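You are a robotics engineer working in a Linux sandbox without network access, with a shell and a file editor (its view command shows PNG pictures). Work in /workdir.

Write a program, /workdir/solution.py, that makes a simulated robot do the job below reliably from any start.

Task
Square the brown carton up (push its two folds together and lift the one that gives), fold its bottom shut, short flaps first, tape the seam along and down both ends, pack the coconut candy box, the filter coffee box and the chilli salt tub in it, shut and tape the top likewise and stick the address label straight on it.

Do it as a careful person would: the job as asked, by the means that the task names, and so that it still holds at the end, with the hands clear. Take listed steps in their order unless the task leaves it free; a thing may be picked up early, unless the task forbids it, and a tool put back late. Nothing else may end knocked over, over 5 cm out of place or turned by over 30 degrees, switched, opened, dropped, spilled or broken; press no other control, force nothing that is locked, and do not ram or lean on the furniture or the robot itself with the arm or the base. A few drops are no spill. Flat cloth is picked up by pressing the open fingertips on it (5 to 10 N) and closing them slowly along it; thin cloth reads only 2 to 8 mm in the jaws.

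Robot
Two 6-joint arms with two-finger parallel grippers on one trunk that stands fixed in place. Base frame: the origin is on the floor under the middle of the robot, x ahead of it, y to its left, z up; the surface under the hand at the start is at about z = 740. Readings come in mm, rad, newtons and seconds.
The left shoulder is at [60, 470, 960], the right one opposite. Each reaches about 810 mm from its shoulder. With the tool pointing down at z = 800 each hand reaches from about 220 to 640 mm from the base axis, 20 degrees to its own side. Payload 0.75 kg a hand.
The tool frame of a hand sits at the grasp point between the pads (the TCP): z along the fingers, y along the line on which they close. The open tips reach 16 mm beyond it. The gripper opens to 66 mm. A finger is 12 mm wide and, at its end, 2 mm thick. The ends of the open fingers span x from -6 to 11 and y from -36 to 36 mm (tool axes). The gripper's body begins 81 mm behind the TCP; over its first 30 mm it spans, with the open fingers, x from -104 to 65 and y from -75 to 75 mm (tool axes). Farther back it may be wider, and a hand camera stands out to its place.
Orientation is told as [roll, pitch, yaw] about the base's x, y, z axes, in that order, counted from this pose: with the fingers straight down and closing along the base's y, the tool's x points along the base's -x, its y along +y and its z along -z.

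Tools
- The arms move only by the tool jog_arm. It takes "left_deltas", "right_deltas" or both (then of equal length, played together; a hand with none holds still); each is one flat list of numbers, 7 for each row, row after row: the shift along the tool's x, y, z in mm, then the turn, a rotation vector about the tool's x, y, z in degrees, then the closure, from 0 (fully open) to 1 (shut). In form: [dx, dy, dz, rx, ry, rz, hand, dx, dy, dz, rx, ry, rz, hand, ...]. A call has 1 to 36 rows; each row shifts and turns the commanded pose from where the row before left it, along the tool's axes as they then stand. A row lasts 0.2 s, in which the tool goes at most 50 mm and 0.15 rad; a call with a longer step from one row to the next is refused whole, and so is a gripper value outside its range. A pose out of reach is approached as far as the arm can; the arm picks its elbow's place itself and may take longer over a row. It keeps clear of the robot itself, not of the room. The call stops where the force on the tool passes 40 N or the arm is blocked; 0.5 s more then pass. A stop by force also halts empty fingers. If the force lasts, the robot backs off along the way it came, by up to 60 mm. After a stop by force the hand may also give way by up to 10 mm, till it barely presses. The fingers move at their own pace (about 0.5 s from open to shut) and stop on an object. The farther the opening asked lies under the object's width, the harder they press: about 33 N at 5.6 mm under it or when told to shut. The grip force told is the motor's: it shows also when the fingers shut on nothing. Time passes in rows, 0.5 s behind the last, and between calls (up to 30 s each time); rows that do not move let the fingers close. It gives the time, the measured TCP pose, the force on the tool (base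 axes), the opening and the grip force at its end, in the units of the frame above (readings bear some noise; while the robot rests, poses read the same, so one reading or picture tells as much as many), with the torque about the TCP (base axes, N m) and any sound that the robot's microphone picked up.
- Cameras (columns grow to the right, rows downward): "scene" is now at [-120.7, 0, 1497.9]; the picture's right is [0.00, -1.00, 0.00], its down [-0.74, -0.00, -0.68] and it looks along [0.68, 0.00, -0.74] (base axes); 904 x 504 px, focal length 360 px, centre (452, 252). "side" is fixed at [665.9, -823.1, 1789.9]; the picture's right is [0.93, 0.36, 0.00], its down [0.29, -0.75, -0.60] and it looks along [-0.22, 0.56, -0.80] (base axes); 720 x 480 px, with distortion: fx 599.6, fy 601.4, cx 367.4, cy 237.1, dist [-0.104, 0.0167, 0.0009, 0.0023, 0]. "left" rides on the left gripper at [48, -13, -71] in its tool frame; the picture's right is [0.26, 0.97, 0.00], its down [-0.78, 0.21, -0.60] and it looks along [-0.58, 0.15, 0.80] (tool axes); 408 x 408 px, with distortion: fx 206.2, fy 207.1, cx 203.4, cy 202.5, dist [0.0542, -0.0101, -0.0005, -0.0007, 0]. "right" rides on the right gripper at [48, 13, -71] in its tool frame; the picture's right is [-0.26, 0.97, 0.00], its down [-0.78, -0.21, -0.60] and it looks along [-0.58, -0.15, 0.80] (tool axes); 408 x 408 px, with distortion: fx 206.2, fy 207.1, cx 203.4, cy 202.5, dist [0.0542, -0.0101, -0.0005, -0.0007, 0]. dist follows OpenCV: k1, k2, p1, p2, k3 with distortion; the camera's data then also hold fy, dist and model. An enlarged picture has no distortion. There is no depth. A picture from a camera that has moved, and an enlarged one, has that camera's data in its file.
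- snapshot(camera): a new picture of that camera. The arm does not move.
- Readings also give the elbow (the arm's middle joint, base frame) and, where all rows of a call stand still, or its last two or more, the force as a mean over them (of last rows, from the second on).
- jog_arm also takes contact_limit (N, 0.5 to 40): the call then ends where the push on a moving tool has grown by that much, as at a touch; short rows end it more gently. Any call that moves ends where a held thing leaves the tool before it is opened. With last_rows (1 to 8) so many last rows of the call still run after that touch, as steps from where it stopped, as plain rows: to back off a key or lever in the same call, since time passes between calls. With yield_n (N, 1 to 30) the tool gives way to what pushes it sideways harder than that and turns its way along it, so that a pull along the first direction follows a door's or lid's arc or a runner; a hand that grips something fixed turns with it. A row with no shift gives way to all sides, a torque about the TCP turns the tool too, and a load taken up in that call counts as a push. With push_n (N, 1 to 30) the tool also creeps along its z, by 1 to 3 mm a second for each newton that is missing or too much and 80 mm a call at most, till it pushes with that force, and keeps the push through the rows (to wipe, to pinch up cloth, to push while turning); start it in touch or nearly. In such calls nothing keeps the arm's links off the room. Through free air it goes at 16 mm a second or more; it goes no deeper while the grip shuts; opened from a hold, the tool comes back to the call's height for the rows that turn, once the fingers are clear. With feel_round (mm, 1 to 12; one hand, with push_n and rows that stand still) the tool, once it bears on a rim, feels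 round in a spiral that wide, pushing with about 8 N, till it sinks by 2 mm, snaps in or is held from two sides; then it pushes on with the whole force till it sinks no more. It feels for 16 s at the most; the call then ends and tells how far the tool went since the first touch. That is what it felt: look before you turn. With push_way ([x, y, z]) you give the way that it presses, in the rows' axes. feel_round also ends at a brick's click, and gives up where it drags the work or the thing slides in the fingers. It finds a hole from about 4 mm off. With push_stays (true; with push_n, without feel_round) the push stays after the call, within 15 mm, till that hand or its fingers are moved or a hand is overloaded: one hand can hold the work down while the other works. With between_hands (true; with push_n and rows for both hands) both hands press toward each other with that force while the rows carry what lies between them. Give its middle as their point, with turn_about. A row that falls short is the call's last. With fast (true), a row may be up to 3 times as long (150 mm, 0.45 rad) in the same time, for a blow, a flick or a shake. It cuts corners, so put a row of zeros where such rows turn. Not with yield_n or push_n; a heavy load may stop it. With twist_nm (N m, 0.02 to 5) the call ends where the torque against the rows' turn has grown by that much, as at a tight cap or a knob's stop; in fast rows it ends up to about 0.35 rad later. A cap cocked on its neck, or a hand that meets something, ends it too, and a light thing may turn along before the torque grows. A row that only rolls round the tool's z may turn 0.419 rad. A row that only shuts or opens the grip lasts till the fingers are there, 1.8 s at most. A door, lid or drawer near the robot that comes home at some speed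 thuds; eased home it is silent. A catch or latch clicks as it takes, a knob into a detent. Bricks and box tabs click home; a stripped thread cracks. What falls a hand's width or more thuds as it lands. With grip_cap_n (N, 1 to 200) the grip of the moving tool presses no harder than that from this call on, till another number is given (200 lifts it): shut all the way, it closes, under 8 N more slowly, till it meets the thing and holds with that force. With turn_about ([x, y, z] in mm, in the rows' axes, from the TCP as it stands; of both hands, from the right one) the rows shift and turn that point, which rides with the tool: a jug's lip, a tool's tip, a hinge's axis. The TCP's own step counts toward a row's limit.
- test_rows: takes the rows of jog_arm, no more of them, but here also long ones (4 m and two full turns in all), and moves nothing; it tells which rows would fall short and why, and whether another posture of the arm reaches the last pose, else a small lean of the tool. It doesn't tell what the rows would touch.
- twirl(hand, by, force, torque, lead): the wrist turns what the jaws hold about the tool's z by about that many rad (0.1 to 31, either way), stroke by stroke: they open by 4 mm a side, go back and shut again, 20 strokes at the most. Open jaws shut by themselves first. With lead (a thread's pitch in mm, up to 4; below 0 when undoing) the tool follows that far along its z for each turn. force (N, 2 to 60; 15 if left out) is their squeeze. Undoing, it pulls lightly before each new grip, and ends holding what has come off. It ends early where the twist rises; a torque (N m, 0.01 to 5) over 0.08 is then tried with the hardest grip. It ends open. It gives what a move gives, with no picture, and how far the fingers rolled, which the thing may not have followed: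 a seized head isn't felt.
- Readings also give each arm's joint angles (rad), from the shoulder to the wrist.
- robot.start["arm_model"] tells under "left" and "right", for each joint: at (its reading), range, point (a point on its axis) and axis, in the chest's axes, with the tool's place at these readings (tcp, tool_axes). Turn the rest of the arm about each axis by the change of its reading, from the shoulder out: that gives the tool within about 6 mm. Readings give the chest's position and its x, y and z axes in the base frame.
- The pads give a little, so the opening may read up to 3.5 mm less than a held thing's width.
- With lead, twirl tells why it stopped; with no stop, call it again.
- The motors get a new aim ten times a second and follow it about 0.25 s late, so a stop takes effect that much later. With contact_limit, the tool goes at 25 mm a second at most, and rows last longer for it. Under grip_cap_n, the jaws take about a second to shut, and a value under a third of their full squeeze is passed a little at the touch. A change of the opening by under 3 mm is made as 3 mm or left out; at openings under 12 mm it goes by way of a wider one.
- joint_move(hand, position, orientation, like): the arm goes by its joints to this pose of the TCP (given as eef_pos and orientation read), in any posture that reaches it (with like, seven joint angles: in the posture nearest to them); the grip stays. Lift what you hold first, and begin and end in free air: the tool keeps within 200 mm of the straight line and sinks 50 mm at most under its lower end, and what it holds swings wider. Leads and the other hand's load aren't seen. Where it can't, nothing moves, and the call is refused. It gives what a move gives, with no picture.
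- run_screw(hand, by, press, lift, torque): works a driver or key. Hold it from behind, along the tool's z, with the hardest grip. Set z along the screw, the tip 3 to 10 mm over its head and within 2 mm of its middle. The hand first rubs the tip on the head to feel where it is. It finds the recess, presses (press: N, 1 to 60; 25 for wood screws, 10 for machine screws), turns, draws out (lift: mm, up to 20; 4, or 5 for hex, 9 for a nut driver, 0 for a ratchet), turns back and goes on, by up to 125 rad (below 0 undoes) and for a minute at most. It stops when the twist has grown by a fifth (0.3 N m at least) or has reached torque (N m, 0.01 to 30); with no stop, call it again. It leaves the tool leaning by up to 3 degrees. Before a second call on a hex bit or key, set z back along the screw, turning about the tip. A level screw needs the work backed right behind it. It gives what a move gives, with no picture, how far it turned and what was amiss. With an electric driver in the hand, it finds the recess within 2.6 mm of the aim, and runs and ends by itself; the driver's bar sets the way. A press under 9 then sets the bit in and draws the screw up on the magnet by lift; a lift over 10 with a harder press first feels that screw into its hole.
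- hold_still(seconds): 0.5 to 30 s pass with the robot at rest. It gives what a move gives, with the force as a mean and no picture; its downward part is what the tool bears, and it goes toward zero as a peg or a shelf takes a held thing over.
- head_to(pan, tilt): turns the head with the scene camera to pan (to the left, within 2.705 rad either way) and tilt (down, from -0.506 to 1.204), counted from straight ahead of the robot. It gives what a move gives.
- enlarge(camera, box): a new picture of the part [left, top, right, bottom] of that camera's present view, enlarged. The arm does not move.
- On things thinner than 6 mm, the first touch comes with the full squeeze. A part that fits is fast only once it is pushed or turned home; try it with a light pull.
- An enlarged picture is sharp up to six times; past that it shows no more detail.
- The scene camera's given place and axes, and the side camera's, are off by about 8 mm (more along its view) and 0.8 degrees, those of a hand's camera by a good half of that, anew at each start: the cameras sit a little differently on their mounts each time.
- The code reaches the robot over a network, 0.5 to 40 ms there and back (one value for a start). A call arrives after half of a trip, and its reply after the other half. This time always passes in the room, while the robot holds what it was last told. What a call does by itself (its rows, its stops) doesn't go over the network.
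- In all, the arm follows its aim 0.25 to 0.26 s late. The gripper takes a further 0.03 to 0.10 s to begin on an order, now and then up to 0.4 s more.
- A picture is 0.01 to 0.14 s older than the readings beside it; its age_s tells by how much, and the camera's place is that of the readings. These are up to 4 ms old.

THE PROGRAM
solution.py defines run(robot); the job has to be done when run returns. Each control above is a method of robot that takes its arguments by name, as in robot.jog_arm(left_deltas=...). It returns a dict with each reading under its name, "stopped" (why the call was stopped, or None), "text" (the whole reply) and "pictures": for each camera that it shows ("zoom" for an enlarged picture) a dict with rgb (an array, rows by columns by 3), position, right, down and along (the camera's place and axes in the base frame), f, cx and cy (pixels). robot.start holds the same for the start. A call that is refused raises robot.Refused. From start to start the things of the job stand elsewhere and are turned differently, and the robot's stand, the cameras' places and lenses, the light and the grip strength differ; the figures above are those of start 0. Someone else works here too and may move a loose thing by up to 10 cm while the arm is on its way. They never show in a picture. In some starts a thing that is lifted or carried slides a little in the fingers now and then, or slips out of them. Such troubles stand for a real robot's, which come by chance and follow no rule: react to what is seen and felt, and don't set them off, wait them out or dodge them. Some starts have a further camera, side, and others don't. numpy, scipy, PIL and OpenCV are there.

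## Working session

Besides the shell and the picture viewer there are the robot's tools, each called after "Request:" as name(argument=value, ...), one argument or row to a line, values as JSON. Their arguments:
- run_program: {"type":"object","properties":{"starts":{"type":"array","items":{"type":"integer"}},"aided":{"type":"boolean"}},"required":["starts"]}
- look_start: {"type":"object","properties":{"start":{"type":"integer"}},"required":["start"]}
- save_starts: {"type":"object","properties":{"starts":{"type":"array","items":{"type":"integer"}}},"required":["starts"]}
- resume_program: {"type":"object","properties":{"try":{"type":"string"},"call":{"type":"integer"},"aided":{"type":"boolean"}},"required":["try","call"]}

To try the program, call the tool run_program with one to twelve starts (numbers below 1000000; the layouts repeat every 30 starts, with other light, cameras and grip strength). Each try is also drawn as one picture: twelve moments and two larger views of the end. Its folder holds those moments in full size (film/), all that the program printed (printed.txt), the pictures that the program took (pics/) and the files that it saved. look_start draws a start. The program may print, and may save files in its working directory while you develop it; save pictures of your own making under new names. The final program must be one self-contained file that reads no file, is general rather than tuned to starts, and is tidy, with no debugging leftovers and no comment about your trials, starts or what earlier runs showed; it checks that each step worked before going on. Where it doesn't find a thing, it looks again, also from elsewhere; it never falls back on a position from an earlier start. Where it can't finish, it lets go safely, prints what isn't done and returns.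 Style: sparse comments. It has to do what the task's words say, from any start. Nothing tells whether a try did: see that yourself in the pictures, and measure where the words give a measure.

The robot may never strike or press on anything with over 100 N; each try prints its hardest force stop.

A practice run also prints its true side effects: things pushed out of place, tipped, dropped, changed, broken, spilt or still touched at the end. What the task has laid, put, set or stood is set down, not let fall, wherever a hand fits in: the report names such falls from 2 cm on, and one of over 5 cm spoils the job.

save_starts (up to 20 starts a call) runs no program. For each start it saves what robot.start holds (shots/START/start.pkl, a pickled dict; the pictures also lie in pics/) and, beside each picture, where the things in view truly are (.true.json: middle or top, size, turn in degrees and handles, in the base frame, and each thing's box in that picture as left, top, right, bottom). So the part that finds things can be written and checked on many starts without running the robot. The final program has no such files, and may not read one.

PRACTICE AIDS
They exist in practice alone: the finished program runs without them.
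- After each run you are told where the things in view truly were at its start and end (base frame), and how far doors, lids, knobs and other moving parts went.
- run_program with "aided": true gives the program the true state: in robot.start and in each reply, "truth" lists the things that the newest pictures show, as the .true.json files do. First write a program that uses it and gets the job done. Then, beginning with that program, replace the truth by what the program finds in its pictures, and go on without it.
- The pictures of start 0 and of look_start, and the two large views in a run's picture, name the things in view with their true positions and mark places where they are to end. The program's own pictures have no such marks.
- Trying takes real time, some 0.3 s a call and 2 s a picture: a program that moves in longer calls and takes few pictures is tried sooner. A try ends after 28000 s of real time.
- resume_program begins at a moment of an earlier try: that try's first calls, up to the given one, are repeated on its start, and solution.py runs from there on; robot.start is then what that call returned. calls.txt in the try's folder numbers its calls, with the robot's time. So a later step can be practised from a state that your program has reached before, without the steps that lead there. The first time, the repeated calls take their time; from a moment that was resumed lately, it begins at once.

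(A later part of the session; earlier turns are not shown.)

View /workdir/v/ends.png

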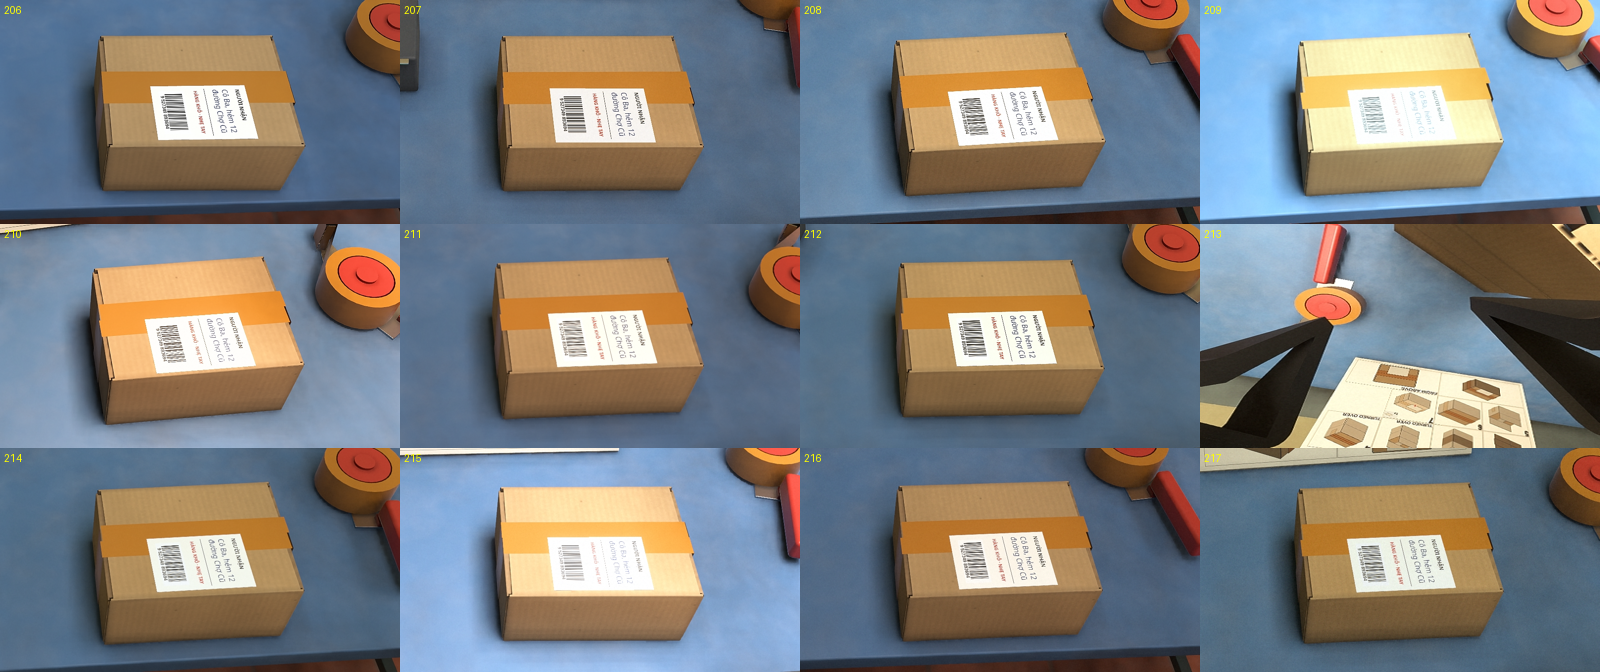

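View /workdir/v/walls.png

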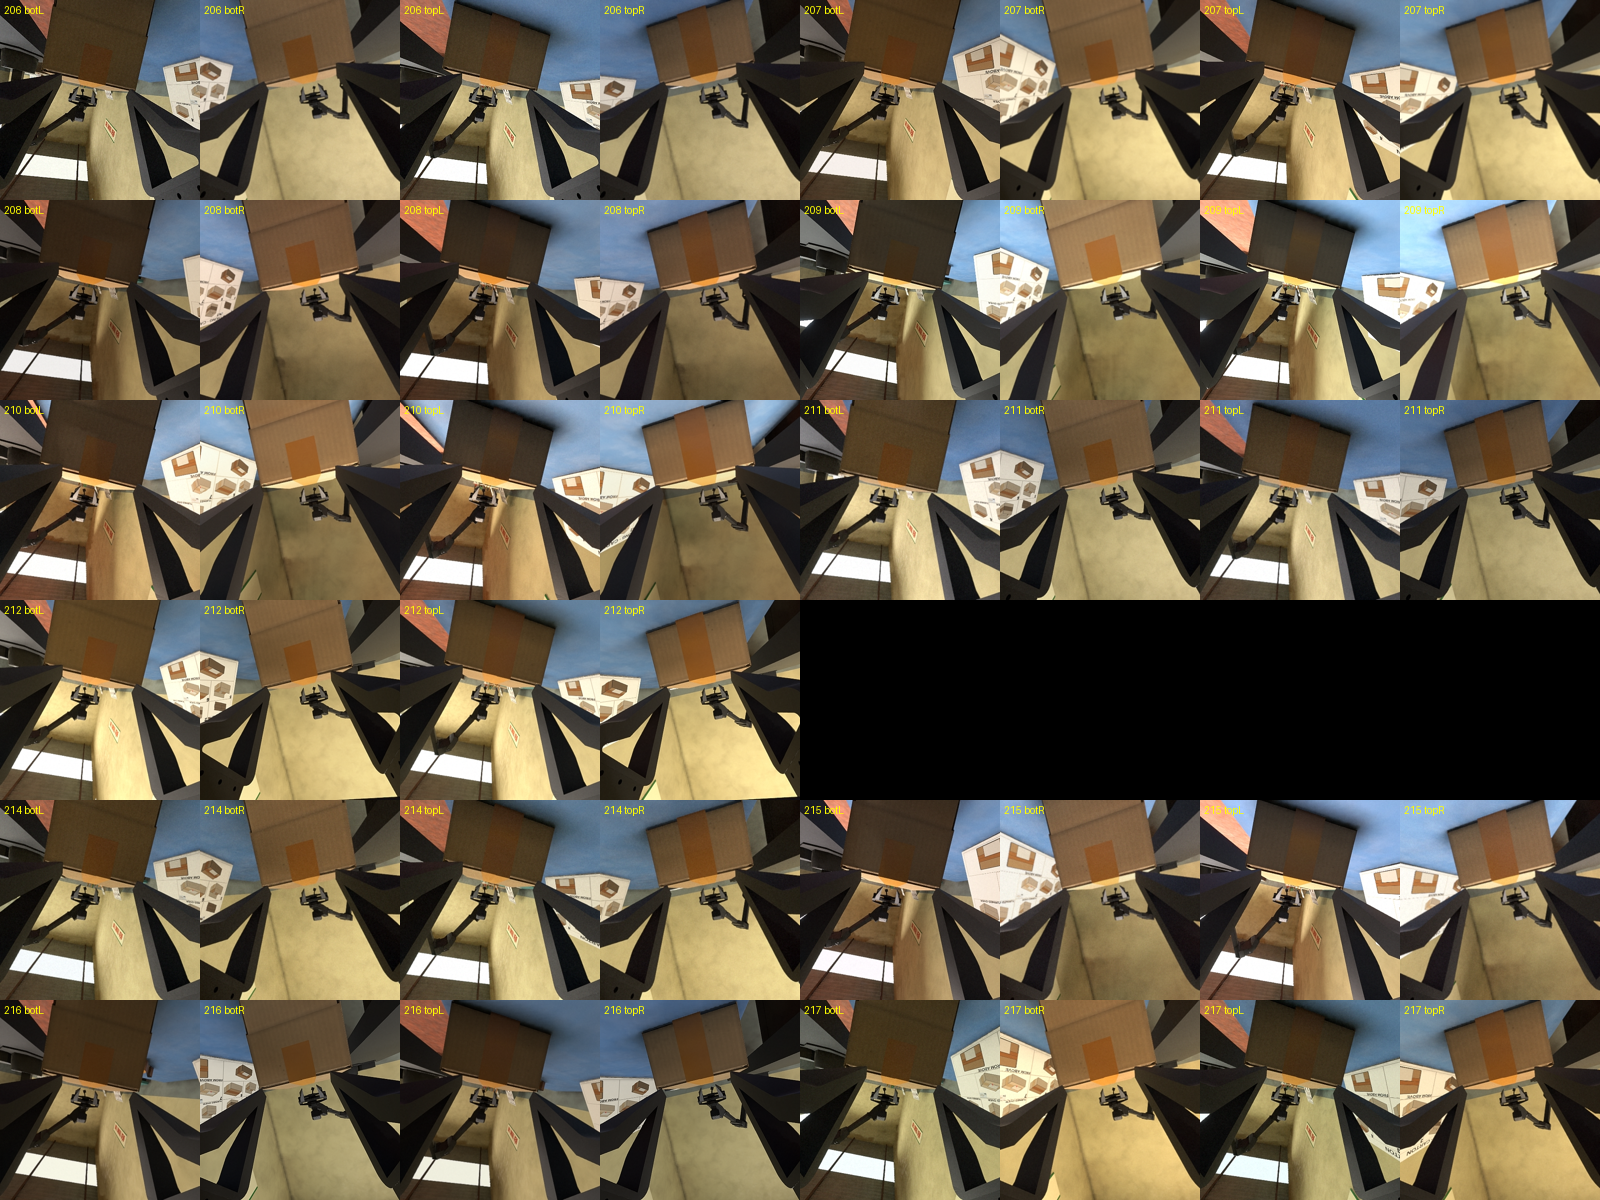

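View /workdir/runs/112_start213/film.png

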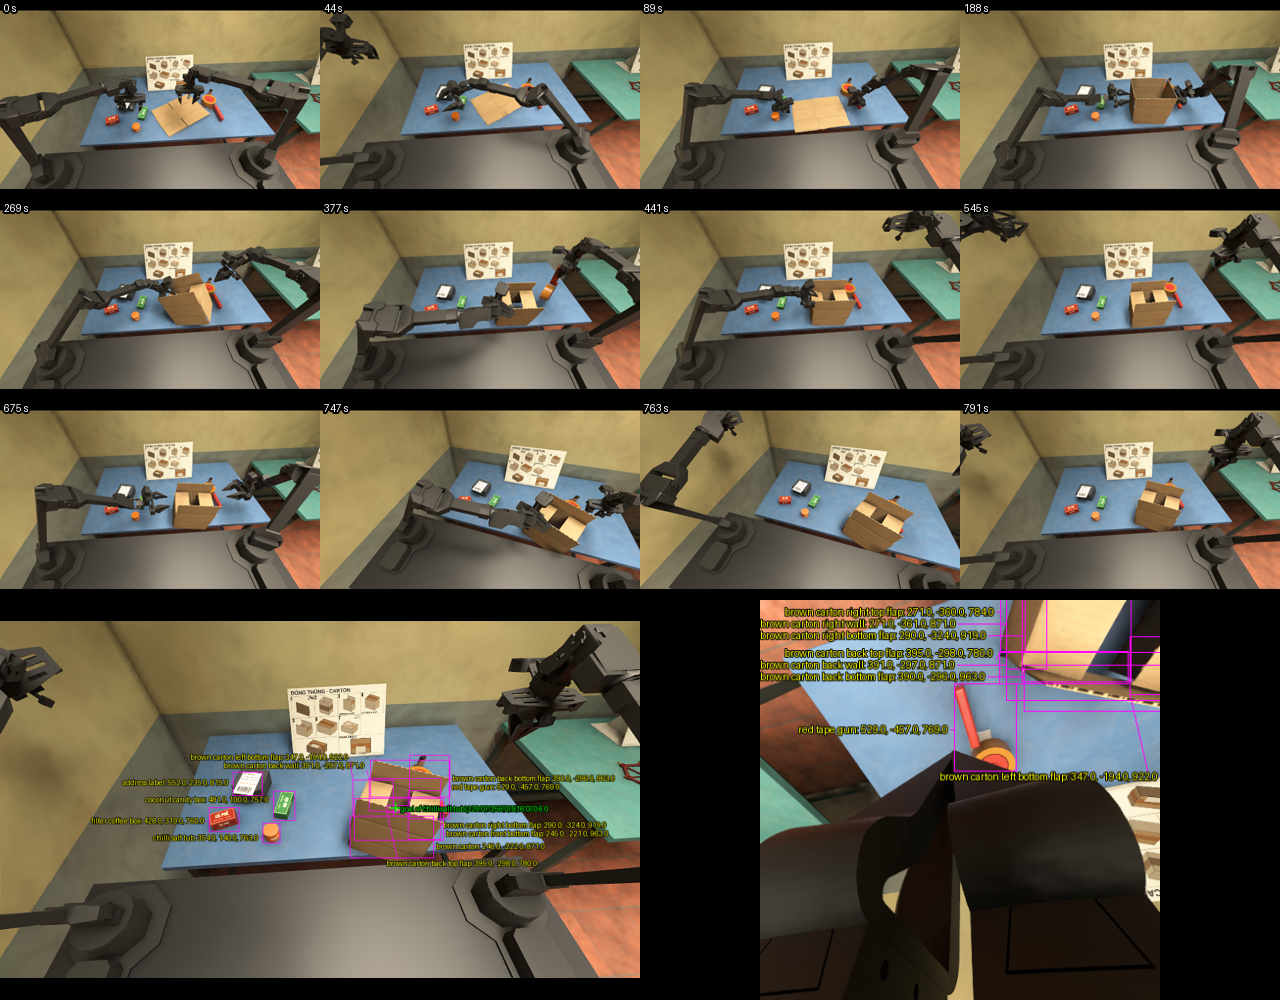

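```bash
cd /workdir && cat runs/112_start213/printed.txt; cat src/e_erect.py; cat dev/pics.py
```

```text
Trouble taping the bottom: the standing carton is not seen.
Trouble taping the bottom: the carton has been moved.
Trouble taping the bottom: the carton has been moved.
Trouble taping the bottom: the carton has been moved.
Trouble taping the bottom: the tape gun has slipped out of the fingers.
Trouble taping the bottom: the carton has been moved.
Trouble taping the bottom: the standing carton is not seen.
While letting go: the tape gun is not seen
Trouble taping the bottom: the tape gun has slipped out of the fingers.
Not done: taping the bottom, turning the carton upright, packing the goods, folding the top shut, taping the top, sticking the label on.


# ---------------------------------------------------------------- squaring the carton up

CRACKED, SQUARE = 10, 80


def see_lying(job, corners, free=(0, 1, 2, 3)):
    guess = [np.r_[job.lying[:3], corner, 0] for corner in corners]
    job.lying = find_lying(job.rig.look(vec(job.lying[0], job.lying[1] - 40, TABLE + 60), 420), guess, list(free))
    print('lying', job.lying.round(1), truth_lying(job))  # DEV
    return Pose(vec(*job.lying[:2], TABLE), Rz(job.lying[2])), job.lying[3]


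def at_folds(flat, force, angle, lean, radius=164):
    """The left fingertips at the left fold, the right ones at the right fold when its wall has risen by that angle."""
    anchor, P = flat.at(0, 113, 0), flat.at(0, -110 - radius * cos(angle), 1 + radius * sin(angle))
    return (Way(anchor, flat.R @ frame(vec(0, -sin(24), -cos(24)), -X), 0, flat.R @ vec(0, -force, -6)),
            Way(P, flat.R @ aimed(90, 90 - lean), 0, unit(anchor - P) * force))


def beside_folds(flat, by, z):
    return [Way(w.P + flat.R @ vec(0, by * s, z), w.R, 0) for w, s in zip(at_folds(flat, 0, 0, 28), (1, -1))]


def roomiest_place(job):
    def worth(P):
        flat = Pose(P, np.eye(3))
        outline = flat.place(cuboid(range(-131, 132, 26), (113, -274), (5,)))
        leaning = flat.place(cuboid(range(-131, 132, 26), (113,), (0,)))
        hands = [*beside_folds(flat, 12, 0), chock(flat, 0, 12), chock(flat, 91), chock(flat, 91, 30, 1),
                 *at_ends(Pose(P + Z * 127, flat.R), 130, 5, -90)]
        swept = np.vstack([outline, *[leaning + (Y + Z) * d for d in (30, 60, 80)], *map(hand_points, hands)])
        room = clearance(swept, obstacles(job))
        return min(room, 20) - abs(P[1] + 130) / 20 - abs(P[0] - job.work[0] - 10) / 10

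    xs = np.arange(max(335, job.edge + 80), 425, 10)
    return max((vec(x, y, TABLE) for x in xs for y in range(-220, -59, 5)), key=worth)


def make_room(job):
    """Slide the flat carton, under two fingertips, to where both folds can be got at."""
    rig, goal = job.rig, roomiest_place(job)
    print('goal', goal, [round(clearance(hand_points(w), obstacles(job))) for w in beside_folds(Pose(goal, np.eye(3)), 12, 0)])  # DEV

    def presses(pose, heights=(TABLE + 16,) * 2, force=ZERO):
        dip = np.interp(pose.P[1], (-200, -80), (52, 78))
        return (Way(pose.at(0, 80, heights[0] - TABLE), pose.R @ aimed(-60, dip), 0, force),
                Way(pose.at(0, -225, heights[1] - TABLE), pose.R @ aimed(45, 88), 0, force))

    for attempt in range(4):
        flat = see_flat(job)
        print('flat', job.lying.round(1), truth_lying(job))  # DEV
        if norm(flat.P - goal) < 12 + 6 * attempt and abs(flat.yaw) < 4 + 2 * attempt:
            return
        stations = [Pose(flat.P + (goal - flat.P) * u, Rz(flat.yaw * (1 - u))) for u in np.linspace(0, 1, 5)]
        drag = unit(goal - flat.P) * 2.5
        rig.enter([raised(presses(flat), 95)] + [presses(station) for station in stations])
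        rig.both(raised(presses(flat), 30))
        if norm(see_flat(job).P - flat.P) < 15:
            rig.both(presses(flat), presses(flat, force=-Z * 9), step=12)
            rig.settle(*rig.arms)
            heights = [arm.goal.P[2] for arm in rig.arms]
            print('settled', vec(*heights) - TABLE, lags(job))  # DEV
            rig.both(*[presses(station, heights, drag - Z * 9) for station in stations], step=12, turn=.05, hold=1)
            rig.both(raised(presses(stations[-1]), 10), step=15)
        rig.withdraw()
    raise Failed('the flat carton did not slide')


def crack(job):
    """Push the two folds together and lift the right one until the walls have parted."""
    rig, left = job.rig, job.left
    flat = see_flat(job)

    def pairs(*stages):
        return [at_folds(flat, *stage) for stage in stages]

    rig.enter([beside_folds(flat, 14, 130), beside_folds(flat, 14, 0), *pairs((0, 12, 4), (0, 66, 15))])
    rig.both(beside_folds(flat, 14, 45))
    if norm(see_flat(job).P - flat.P) > 8:
        raise Failed('the carton has been moved')
    rig.both(beside_folds(flat, 14, 12), step=15)
    if not job.touches:
        touch_table(job)
        rig.both([Way(arm.now.P + Z * 3) for arm in rig.arms])
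        flat = see_flat(job)
    rig.both(beside_folds(flat, 12, 2.5), beside_folds(flat, -2, 2), *pairs((10, 0, 28)), step=4)
    print('pushed', lags(job))  # DEV
    rig.both(*pairs((10, 12, 28)), step=10)
    for sweep in range(6):
        rig.both(*pairs(*[(16 + 2 * sweep, 12, lean) for lean in np.linspace(30, 4, 16)[::1 - sweep % 2 * 2]]), turn=.05)
        print('sweep', sweep, lags(job))  # DEV
        if left.now.P[1] < left.goal.P[1] - 18:
            break
        if see_lying(job, (2, 8, 15), range(5))[1] > 8:
            rig.both(*pairs((12, 25, 15), (8, 40, 15), (6, 55, 15), (5, 66, 15)), step=15, hold=8)
            print('top', lags(job), truth_lying(job))  # DEV
            rig.both(*pairs((5, 55, 15), (4, 40, 15), (3, 28, 15), (0, 24, 15, 185)), step=15)
            job.right.shift(flat.R @ vec(0, -20, 30))
            if see_lying(job, (2, 20, 35, 50))[1] < CRACKED:
                raise Failed('the carton fell flat again')
            return
    rig.both(*pairs((5, 0, 28)), beside_folds(flat, 14, 10), step=10)
    raise Failed('the folds did not give')


def notch(wall, angle, beyond=0, push=0, down=0):
    """The right hand astride the raised fold, pushing it towards the left fold and down.

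    The fingers open as the corner does, for their tips would not slide on it.
    """
    fold = wall.at(0, -113 - (160 + beyond) * cos(angle), 6 + (160 + beyond) * sin(angle))
    slope = max(angle, 58)
    upper, lower = wall.R @ Y * 42, wall.R @ vec(0, cos(slope), -sin(slope)) * 22
    R = frame(np.cross(upper - lower, wall.R @ X), wall.R @ -X)
    return Way(fold + (upper + lower) / 2, R, norm(upper - lower), unit(wall.at(0, HALF_LENGTH, 0) - fold) * push - Z * down)


def chock(wall, angle, away=0, up=0, push=0):
    """The left fingertips behind the left fold, leaning out of the way of its wall."""
    z = np.interp(angle, (62, 91), (1.5, 12))
    return Way(wall.at(0, 117 + away, z + up), wall.R @ aimed(-90, min(70, 147 - angle)) @ Rz(180), 40,
               wall.R @ vec(0, 1, .6 * (angle < 65)) * -push)


def square(job):
    """Raise the wall well past upright and keep it there a while, so that it springs back to square."""
    rig, left, right = job.rig, job.left, job.right
    rig.withdraw()
    wall, corner = see_lying(job, (job.lying[3],))
    first = notch(wall, corner, 4)
    near = chock(wall, corner, 12, 14), first.moved(wall.R @ vec(0, -30, 15))
    rise = [(chock(wall, angle, push=push), notch(wall, angle, 0, push, down)) for angle, push, down in (
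        (30, 10, 0), (42, 8, 0), (52, 6, 0), (62, 5, 1), (72, 5, 2), (82, 5, 2), (91, 5, 3), (91, 5, 14)) if angle > corner]
    upright = chock(wall, 91, 30, 1), notch(wall, 100, 0, 2, 15)
    over = [notch(wall, angle, 0, 1, down) for angle, down in ((112, 12), (124, 9), (136, 7))]
    back = [notch(wall, *stage).opened(62) for stage in ((122, 6), (110, 11), (95, 20), (85, 35), (75, 70))]
    rig.enter([raised(near, 80)] + rise + [upright])
    if norm(see_lying(job, (corner,))[0].P - wall.P) > 8:
        raise Failed('the carton has been moved')
    rig.both(near)
    rig.both((chock(wall, corner, 10, 2), first), (chock(wall, corner, push=3), first), step=7)
    rig.both(*rise, step=12)
    print('risen', lags(job), truth_lying(job))  # DEV
    rig.both(upright, step=12)
    print('upright', lags(job), truth_lying(job))  # DEV
    left.go(chock(wall, 91, 45, 40), chock(wall, 91, 110, 110), step=20)
    left.park()
    right.go(over[0], step=12)
    print('past', lags(job))  # DEV
    if see_lying(job, (40, 70, 90, 112))[1] > 100:
        right.go(*over[1:], step=12)
        rig.wait(8)
        print('over', lags(job), truth_lying(job))  # DEV
        right.go(*back[:2], step=15)
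    right.go(*back[2:], step=15)
    if see_lying(job, (25, 45, 75, 90, 105))[1] < SQUARE:
        raise Failed('the carton is not square')


def square_up(job):
    if not job.tries or see_lying(job, (2, 20, 45, 70, 95))[1] < CRACKED:
        make_room(job)
        crack(job)
    if job.lying[3] < SQUARE:
        square(job)


# ---------------------------------------------------------------- standing and turning the carton

INVERTED, UPRIGHT = TABLE + LONG_HINGE + FLAP, TABLE + LONG_HINGE + BOARD


def see_box(job, upper, corner=90):
    """Where the standing carton is; job.box holds the guess, `upper` the folds of its upper flaps."""
    z = job.box.P[2]
    lower = STRAIGHT if z == INVERTED else SHUT

    def shape(x, y, yaw, angle=corner):
        return Pose(vec(x, y, z), Rz(yaw)).place(carton_shape(angle, upper, lower))

    def find(sight):
        count = 3 if corner else 4
        starts = [(*job.box.P[:2] + d, job.box.yaw, 90)[:count] for d in ((0, 0), (40, 0), (-40, 0), (0, 40), (0, -40))]
        x, quality = sight.fit([(shape, ['card'], ['table'])], starts, (8, 8, 4, 4)[:count], doubt=vec(40, 40, 5, 9)[:count])
        print('box', x.round(1), round(quality, 2), round(sight.explained(shape(*x), 'card'), 2), truth_box(job))  # DEV
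        if quality < .88 or sight.explained(shape(*x), 'card') < .8:
            raise Failed('the standing carton is not seen')
        return x

    x = search(job.rig, find, job.box.P + Z * 20, 440)
    job.box = Pose(vec(*x[:2], z), Rz(x[2]))
    return job.box


def unmoved(job, upper):
    before = job.box
    box = see_box(job, upper)
    print('unmoved', (box.P - before.P).round(1), round(box.yaw - before.yaw, 1))  # DEV
    if norm(box.P - before.P) > 12 or abs(box.yaw - before.yaw) > 6:
        raise Failed('the carton has been moved')
    job.box = before


def at_ends(pose, reach, dip, roll, gap=58):
    """Both hands before the end walls; roll turns them about the carton's length."""
    return tuple(Way(pose.at(0, s * reach, 0), pose.R @ Ry(roll) @ aimed(-90 * s, dip), gap) for s in (1, -1))


def squeezing(pair, force):
    towards = unit(pair[1].P - pair[0].P) * force
    return pair[0].pushing(towards), pair[1].pushing(-towards)


def at_wall(pose, s, reach, side, lean):
    """A hand before the left (s 1) or right end wall; with side 1 or -1, a finger reaches round the far or near corner."""
    R = min((aimed(-s * lean[0], lean[1]) @ Rz(roll) for roll in range(-66, 67, 2)), key=lambda R: abs(R[1, 1] + .34 * side))
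    P = vec(side * (83 - 33 * abs(R[0, 1])), s * reach, 0) + abs(side) * vec(0, -11 * s, 20)
    return Way(pose.at(*P), pose.R @ R, OPEN)


def slide(job, upper, goal, yaw=0):
    """Slide the standing carton between both hands; once it is upright, they take it by two corners.

    If the left hand can't reach the far corner, the carton is only straightened and moved along its length.
    """
    rig, box = job.rig, job.box
    shift = (goal - box.P) * vec(1, 1, 0)
    side = 0 if box.P[2] == INVERTED else 1 if shift[0] < -8 else -1
    approach, carry = [(0, 170, 80), (0, 145, 5, 14), (0, 112, 0, 14)], [(0, 112, 8), (.5, 112, 8), (1, 112, 8)]
    release = [(1, 112, -3, 8), (1, 140, -2, 14), (1, 170, 70, 14)]

    def hand(arm, lean, u, reach, up, slack=0, lead=ZERO):
        R = Rz(box.yaw + (yaw - box.yaw) * u)
        return at_wall(Pose(box.P + shift * u + lead + R @ vec(side * slack, 0, up), R), arm.outward[1], reach, side, lean)

    def worth(arm, lean):
        ways = [hand(arm, lean, *stage) for stage in approach + carry + release]
        room = clearance(np.vstack([hand_points(way) for way in ways]), obstacles(job, carton=False) + [TRUNK])
        return min(arm.best_posture(ways)[0], .15), min(room, 12)

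    def held(*stage):
        return [hand(arm, lean, *stage) for arm, lean in zip(rig.arms, leans)]

    def best_leans():
        options = (90 + 20 * side, 55 if side else 5), (90, 45), (75, 45), (75, 30), (60, 35)
        return [max(options, key=lambda lean: worth(arm, lean)) for arm in rig.arms]

    leans = best_leans()
    if side == 1 and worth(job.left, leans[0])[0] < .06:
        side, shift = -1, shift * Y
        leans = best_leans()
    print('leans', leans, [vec(*worth(*o)).round(2) for o in zip(rig.arms, leans)])  # DEV
    rig.withdraw()
    rig.enter([held(*stage) for stage in approach + carry + release])
    unmoved(job, upper)
    rig.both(held(*approach[1]))
    rig.both(held(*approach[2]), *[squeezing(held(*stage), 14) for stage in approach[2:] + carry], step=10, turn=.06)
    job.box, lead = Pose(box.P + shift, Rz(yaw)), ZERO
    for _ in range(4):
        miss = box.P + shift - see_box(job, upper).P
        print('slide', side, 'miss', miss.round(), 'lead', lead.round(), lags(job), truth_box(job)[:44])  # DEV
        if norm(miss) < 7 or norm(lead + miss * .7) > 40:
            break
        lead = lead + miss * .7
        rig.both(squeezing(held(1, 112, 8, 0, lead), 14), step=6)
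    rig.both(squeezing(held(1, 112, -3, 0, lead), 14), *[held(*stage, lead) for stage in release], step=12)
    rig.park()
    return see_box(job, upper)


def centred(job, upper):
    """Where the standing carton is, after sliding it back if it was off the work place."""
    box = see_box(job, upper)
    for leeway in (.6 if job.tries else 1, 1):
        if norm(box.P[:2] - job.work[:2]) > 20 * leeway or abs(box.yaw) > 8 * leeway:
            box = slide(job, upper, job.work)
            print('slid', (box.P - job.work).round()[:2], round(box.yaw), truth_box(job)[:44])  # DEV
    return box


def stand(job):
    """Squeeze the end walls and roll the carton on to its top flaps."""
    rig = job.rig
    wall, corner = see_lying(job, (job.lying[3],))
    start = wall.at(0, -127 * cos(corner), 127)
    end = vec(job.work[0] + 44, job.work[1], INVERTED)

    def held(u, reach=112, up=0, skew=5):
        return at_ends(Pose(start + (end - start) * u + Z * up, Rz(wall.yaw * (1 - u))), reach, skew, 90 * u - 90)

    carry = [held(0, up=60)] + [held(u, up=90) for u in np.linspace(0, 1, 7)[1:]]
    rig.withdraw()
    rig.enter([held(0, 170, 110, 18), held(0, 140)] + carry + [held(1, 170, 40)])
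    if norm(see_lying(job, (corner,))[0].P - wall.P) > 10:
        raise Failed('the carton has been moved')
    rig.both(held(0, 145, 20), held(0, 130))
    rig.both(held(0), squeezing(held(0), 16), step=10, hold=1)
    print('squeeze', lags(job), truth_box(job))  # DEV
    rig.both(*[squeezing(pair, 16) for pair in carry], step=20, turn=.1)
    print('rolled', lags(job), truth_box(job))  # DEV
    rig.both(squeezing(held(1, up=-6), 16), step=10, hold=1)
    print('down', lags(job), truth_box(job))  # DEV
    rig.both(held(1, up=-6), held(1, 125, -6), step=8)
    rig.both(held(1, 190, 60))
    job.box = Pose(vec(*job.work[:2], INVERTED), np.eye(3))
    see_box(job, STRAIGHT, None)
# python3 dev/pics.py RUN_startN t0 t1 [cols width]: montage of the program's pictures between two robot times
import sys,glob,json
from PIL import Image, ImageDraw
d='/workdir/runs/'+sys.argv[1]; t0,t1=map(float,sys.argv[2:4]); cols,w=(map(int,sys.argv[4:6]) if len(sys.argv)>4 else (4,400))
ts=[(int(l.split()[0]),float(l.split()[1])) for l in open(d+'/calls.txt') if 'enlarge' in l]
fs=sorted(glob.glob(d+'/pics/*_zoom.png'),key=lambda f:int(f.split('/')[-1].split('_')[0]))
print(len(ts),len(fs))
sel=[(n,t,f) for (n,t),f in zip(ts,fs) if t0<=t<=t1]
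h=int(w*.56); out=Image.new('RGB',(cols*w,h*((len(sel)+cols-1)//cols)))
for i,(n,t,f) in enumerate(sel):
    im=Image.open(f).convert('RGB'); im.thumbnail((w,h)); ImageDraw.Draw(im).text((4,4),f'call {n} t {t} {f.split("/")[-1][:4]}',fill='yellow'); out.paste(im,(i%cols*w,i//cols*h))
out.save('/workdir/v/m.png')
```

```bash
cd /workdir && python3 dev/pics.py 112_start213 180 460 4 400; awk '$2>225 && $2<300' runs/112_start213/calls.txt | cut -c1-200
```

```text
138 138
154 225.1 s jog_arm
155 225.2 s enlarge
156 228.6 s jog_arm
157 230.6 s jog_arm
158 231.4 s jog_arm
159 236.9 s hold_still
160 238.0 s jog_arm
161 240.4 s jog_arm
162 240.4 s enlarge
163 241.9 s joint_move
164 244.2 s joint_move
165 245.7 s joint_move
166 247.0 s jog_arm
167 247.0 s enlarge
168 248.7 s jog_arm
169 251.9 s jog_arm
170 252.8 s jog_arm
171 256.2 s jog_arm
172 258.6 s jog_arm
173 261.7 s jog_arm
174 262.6 s jog_arm
175 265.2 s jog_arm
176 265.2 s enlarge
177 265.5 s enlarge
178 267.0 s head_to
179 267.1 s snapshot
180 267.1 s enlarge
181 268.6 s head_to
182 268.7 s snapshot
183 270.0 s head_to
184 270.0 s snapshot
185 270.1 s enlarge
186 271.5 s head_to
187 271.6 s snapshot
188 274.3 s jog_arm
189 276.3 s joint_move
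190 278.4 s jog_arm
191 279.6 s joint_move
192 279.6 s enlarge
193 281.4 s joint_move
194 283.4 s joint_move
195 284.2 s jog_arm
196 285.5 s joint_move
197 287.4 s joint_move
198 288.6 s jog_arm
199 288.6 s enlarge
200 291.0 s jog_arm
201 292.8 s joint_move
202 295.0 s jog_arm
203 296.6 s joint_move
204 296.6 s enlarge
205 298.0 s joint_move
```

View /workdir/v/m.png

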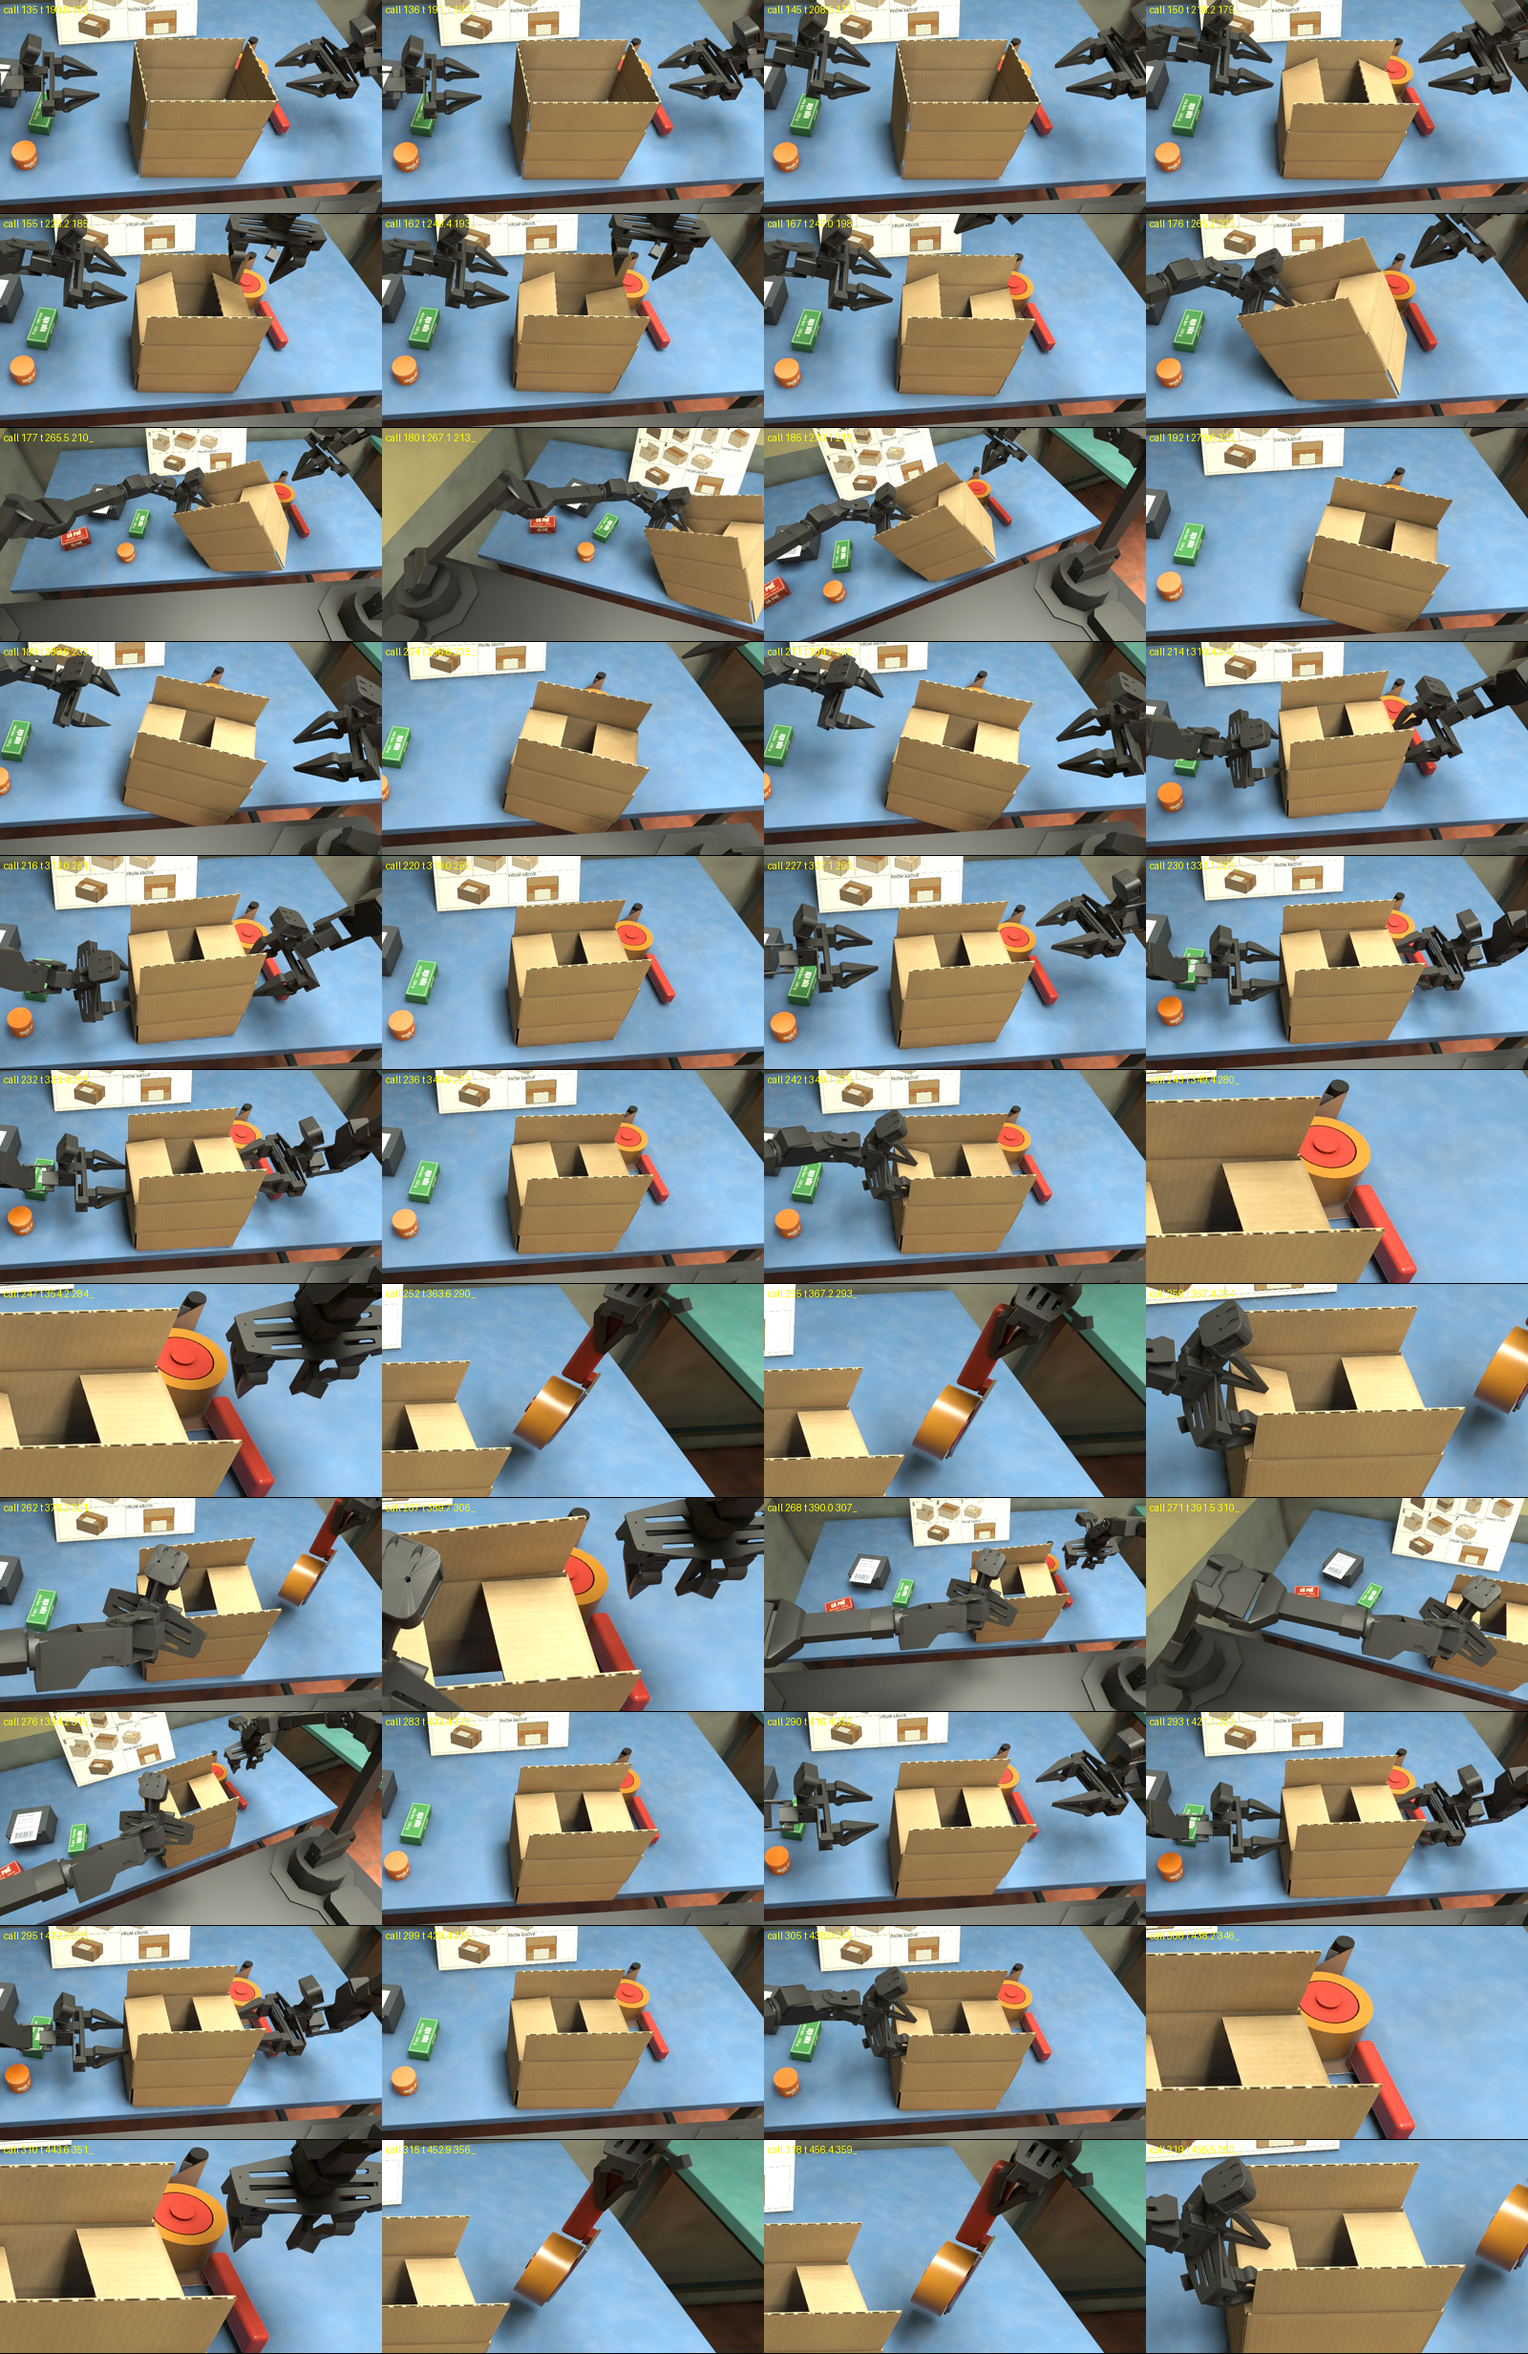

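View /workdir/runs/112_start213/film/04_269s.png

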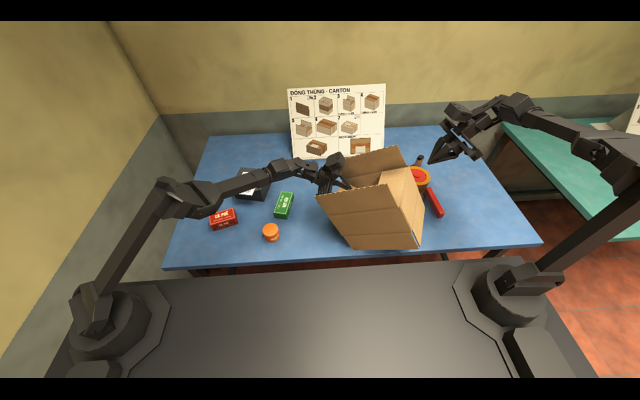

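```bash
cd /workdir && cat src/b_robot.py
```

```text
# ---------------------------------------------------------------- motion

class Way(namedtuple('Way', 'P R gap F', defaults=(None, None, None, ZERO))):
    """A waypoint: place of the working point, tool axes, opening and force to exert."""

    def moved(self, shift):
        return self._replace(P=self.P + shift)

    def backed(self, by):
        return self.moved(-by * self.R[:, 2])

    def pushing(self, force):
        return self._replace(F=force)

    def opened(self, gap):
        return self._replace(gap=gap)

    def after(self, last):
        return Way(*(old if new is None else new for new, old in zip(self, last)))

    def towards(self, end, rows):
        turn = rotvec(self.R.T @ end.R)
        return [Way(self.P + (end.P - self.P) * u, self.R @ rot(turn * u), end.gap, self.F + (end.F - self.F) * u)
                for u in np.arange(1, rows + 1) / rows]


def raised(ways, by):
    return [way.moved(Z * by) for way in ways]


class Arm:
    """One arm, in calibrated coordinates: `zero` is what its joint readings lack, `mount` what its base's place lacks."""

    def __init__(self, rig, side, reply):
        self.rig, self.side = rig, side
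        self.outward = Y if side == 'left' else -Y
        self.zero, self.mount, self.sense = np.zeros(6), ZERO, np.zeros(6)
        self.point, self.load = TIP, (ZERO, ZERO)
        self.goal, self.held = Way(gap=OPEN), None
        self.table_colour = find_table_colour(reply['pictures'][side]['rgb'])
        self.read(reply)
        self.resync()

    def read(self, reply):
        self.motors = np.delete(vec(*reply[self.side + '_joint angles']), 2) * JOINT_SIGN[self.side]
        self.told = (vec(*reply[self.side + '_eef_pos']),
                     Rotation.from_euler('xyz', reply[self.side + '_orientation']).as_matrix() @ DOWN)
        self.gap = reply[self.side + '_grip_width']

    def way_at(self, q):
        p, R = chain(self.side, q)[:2]
        return Way(p + self.mount + R @ self.point, R, self.goal.gap)

    def tcp(self, way):
        return way.P - way.R @ self.point - self.mount, way.R

    @property
    def now(self):
        return self.way_at(self.motors + self.zero)

    def resync(self):
        self.sent, self.plan, self.goal = self.told, self.motors + self.zero, self.now

    def work_with(self, point):
        self.goal = self.goal.moved(self.goal.R @ (point - self.point))
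        self.point = point

    def rows_to(self, start, end, step, turn):
        shift = max(norm(end.P - start.P), norm(end.P - start.P - (end.R - start.R) @ self.point))
        angle, force = norm(rotvec(start.R.T @ end.R)), norm(end.F - start.F)
        return max(1, math.ceil(max(shift / step, angle / turn, force / min(4, .4 * step))))

    def room(self, q, ways):
        """The least room (rad) that the joints keep on the way from q through the waypoints."""
        least, last = 1, self.way_at(q)
        for way in ways:
            way = way.after(last)
            for w in last.towards(way, self.rows_to(last, way, 20, .07)):
                following = nearest_posture(self.side, *self.tcp(w), q)
                if following is None:
                    return -9
                least = min(least, (following - LOW).min(), (HIGH - following).min(), .7 - np.abs(following - q).max())
                q = following
            last = way
        return least

    def best_posture(self, ways):
        options = [(self.room(q, ways), q) for q in postures(self.side, *self.tcp(ways[0]))]
        return max(options, key=lambda o: min(o[0], .3) + .02 * (o[1][4] > 0), default=(-9, None))

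    def joints(self, way, q):
        q = nearest_posture(self.side, *self.tcp(way), q)
        if q is None or (q < LOW - .03).any() or (q > HIGH).any():
            raise Failed(f'the {self.side} arm cannot reach {way.P.round()}')
        return q

    def row(self, way):
        """The next jog row; its aim leads the waypoint by what the soft joints will yield."""
        q = self.joints(way, self.plan)
        self.sense = np.clip(self.sense + (q - self.plan) / .01, -1, 1)
        self.plan, self.goal = q, way
        effort = torques(self.side, q, self.point, way.F) + torques(self.side, q, *self.load)
        p, R = chain(self.side, q - self.zero - lag(self.side, q, self.sense) + effort / STIFFNESS)[:2]
        p0, R0 = self.sent
        shift, turn = R0.T @ (p - p0), rotvec(R0.T @ R)
        shift, turn = shift / max(1, norm(shift) / 49.5), turn / max(1, norm(turn) / .148)
        self.sent = p0 + R0 @ shift, R0 @ rot(turn)
        return [float(v) for v in (*shift, *turn / DEG, 1 - way.gap / OPEN)]

    def look(self):
        """A picture of the hand's camera, placed by the calibrated joints."""
        picture = self.rig.call('enlarge', camera=self.side, box=[0, 0, 408, 408])['pictures']['zoom']
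        sight = Sight(picture, np.zeros(6), self.table_colour)
        (p, R), now = self.told, self.now
        turn = now.R @ R.T
        sight.origin, sight.axes = now.P - now.R @ self.point + turn @ (sight.origin - p), sight.axes @ turn.T
        return sight

    def go(self, *ways, **options):
        self.rig.play({self: ways}, **options)

    def shift(self, by, **options):
        self.go(Way(self.goal.P + by), **options)

    def grip(self, gap, **options):
        self.held = None
        self.go(self.goal.opened(gap), hold=3, **options)

    def mind(self, name):
        """From now on, notice if the fingers close further."""
        self.held = name, self.gap - 8

    def check_hold(self):
        if self.held and self.gap < self.held[1]:
            (name, _), self.held = self.held, None
            raise Failed(f'the {name} has slipped out of the fingers')

    def jump(self, q, splits=2):
        """Go to a posture by the joints, in halves if the whole move is refused."""
        p, R = chain(self.side, q - self.zero)[:2]
        try:
            reply = self.rig.call('joint_move', hand=self.side, position=p.tolist(),
                                  orientation=Rotation.from_matrix(R @ DOWN).as_euler('xyz').tolist(),
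                                  like=np.insert((q - self.zero) * JOINT_SIGN[self.side], 2, 0).tolist())
        except Failed:
            print('refused', self.side, self.plan, q, splits)  # DEV
            if not splits:
                raise
            self.jump((self.plan + q) / 2, splits - 1)
            return self.jump(q, splits - 1)
        if reply['stopped']:
            self.resync()
            raise Failed(f'the {self.side} arm was stopped: {reply["stopped"]}')
        self.sense = np.clip(self.sense + (q - self.plan) / .01, -1, 1)
        self.sent, self.plan, self.goal = (p, R), q, self.way_at(q)

    @property
    def parked(self):
        return np.abs(self.plan[:3] - PARKED).max() < .05

    def withdraw(self):
        """Stop pressing, draw the empty hand back and up, and park it."""
        self.load = ZERO, ZERO
        self.work_with(TIP)
        if self.parked:
            return
        here = self.now
        for back, up in ((30, 110), (60, 50), (80, 0), (0, 40)):
            way = here.backed(back).moved(Z * up)
            if self.room(self.plan, [here, way]) > 0:
                self.go(here, way, step=20)
                break
        else:
            self.rig.call('jog_arm', **{self.side + '_deltas': [0, 0, -20, 0, 0, 0, 1 - here.gap / OPEN] * 4})
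            self.resync()
        self.park()

    def park(self):
        if not self.parked:
            self.jump(np.r_[PARKED, self.plan[3:]])

    def enter(self, ways):
        """Come from the parking place to the first waypoint, in a posture that can follow the others."""
        room, q = self.best_posture(ways)
        if room < 0:
            raise Failed(f'the {self.side} arm has no way through {[w.P.round().tolist() for w in ways]}')
        self.park()
        self.jump(np.r_[PARKED, q[3:]])
        self.jump(q)
        self.go(ways[0])


class Rig:
    """Both arms and the cameras."""

    def __init__(self, robot):
        self.robot = robot
        self.left, self.right = self.arms = [Arm(self, side, robot.start) for side in ('left', 'right')]
        self.camera_error = np.zeros(6)
        self.wide = self.table_colour = None

    def call(self, tool, **arguments):
        try:
            reply = getattr(self.robot, tool)(**arguments)
        except self.robot.Refused as refusal:
            raise Failed(f'{tool} was refused: {refusal}') from None
        if 'left_eef_pos' in reply:
            for arm in self.arms:
                arm.read(reply)
        return reply

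    def wait(self, seconds):
        self.call('hold_still', seconds=seconds)

    def play(self, paths, step=34, turn=.12, hold=0, **options):
        """Move the arms through equally many waypoints each, at most `step` and `turn` a row."""
        arms, rows = list(paths), []
        last, qs = [arm.goal for arm in arms], [arm.plan for arm in arms]
        for ends in zip(*paths.values()):
            ends = [way.after(old) for way, old in zip(ends, last)]
            count = max(arm.rows_to(old, way, step, turn) for arm, old, way in zip(arms, last, ends))
            for ways in zip(*[old.towards(way, count) for old, way in zip(last, ends)]):
                following = [arm.joints(way, q) for arm, way, q in zip(arms, ways, qs)]
                parts = 1 + int(np.abs(np.subtract(following, qs)).max() / .22)
                rows += zip(*[old.towards(way, parts) for old, way in zip(last, ways)])
                last, qs = ways, following
        rows += [rows[-1]] * hold
        for _ in range(4 + len(rows) // 36):
            reply = self.call('jog_arm', **options, **{
                arm.side + '_deltas': [v for ways in rows[:36] for v in arm.row(ways[i])] for i, arm in enumerate(arms)})
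            stop = reply['stopped'] or 'as far as the arm can' in reply['text'] and 'a pose is out of reach'
            lost = stop and 'left the tool' in stop
            if lost and any(arm.held for arm in arms):
                self.wait(1)
            for arm in arms * bool(stop):
                arm.resync()
            for arm in arms:
                arm.check_hold()
            done = lost and re.search(r'row (\d+)', stop)
            if stop and not done:
                break
            rows = rows[min(int(done.group(1)), len(rows) - 1) if stop else 36:]
            if not rows:
                return
        raise Failed(stop)

    def settle(self, *arms, widest=math.inf):
        """Let the pressing hands go on until they bear on something with just their force, or are pried that far open."""
        for _ in range(8):
            misses = [unit(arm.goal.F) * ((arm.now.P - arm.goal.P) @ unit(arm.goal.F)) for arm in arms]
            if max(map(norm, misses)) < 1.5 or any(arm.gap > widest for arm in arms):
                break
            self.play({arm: [arm.goal.moved(miss)] for arm, miss in zip(arms, misses)})

    def both(self, *pairs, **options):
        self.play(dict(zip(self.arms, zip(*pairs))), **options)

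    def enter(self, pairs):
        for arm, ways in zip(self.arms, zip(*pairs)):
            arm.enter(ways)

    def park(self):
        for arm in self.arms:
            arm.park()

    def withdraw(self):
        for arm in self.arms:
            arm.withdraw()

    def face(self, pan, tilt):
        self.call('head_to', pan=pan, tilt=tilt)
        self.wide = Sight(self.call('snapshot', camera='scene')['pictures']['scene'], self.camera_error)

    def look(self, P, height):
        """An enlarged scene picture about a place, `height` mm high there."""
        wide = self.wide
        rows, columns = wide.rgb.shape[:2]
        half = vec(columns / rows, 1) * height * wide.scale(P) / 2
        u = wide.project(P)
        box = np.r_[np.maximum(u - half, 0), np.minimum(u + half, (columns, rows))]
        picture = self.call('enlarge', camera='scene', box=[int(v) for v in box])['pictures']['zoom']
        return Sight(picture, self.camera_error, self.table_colour)
```

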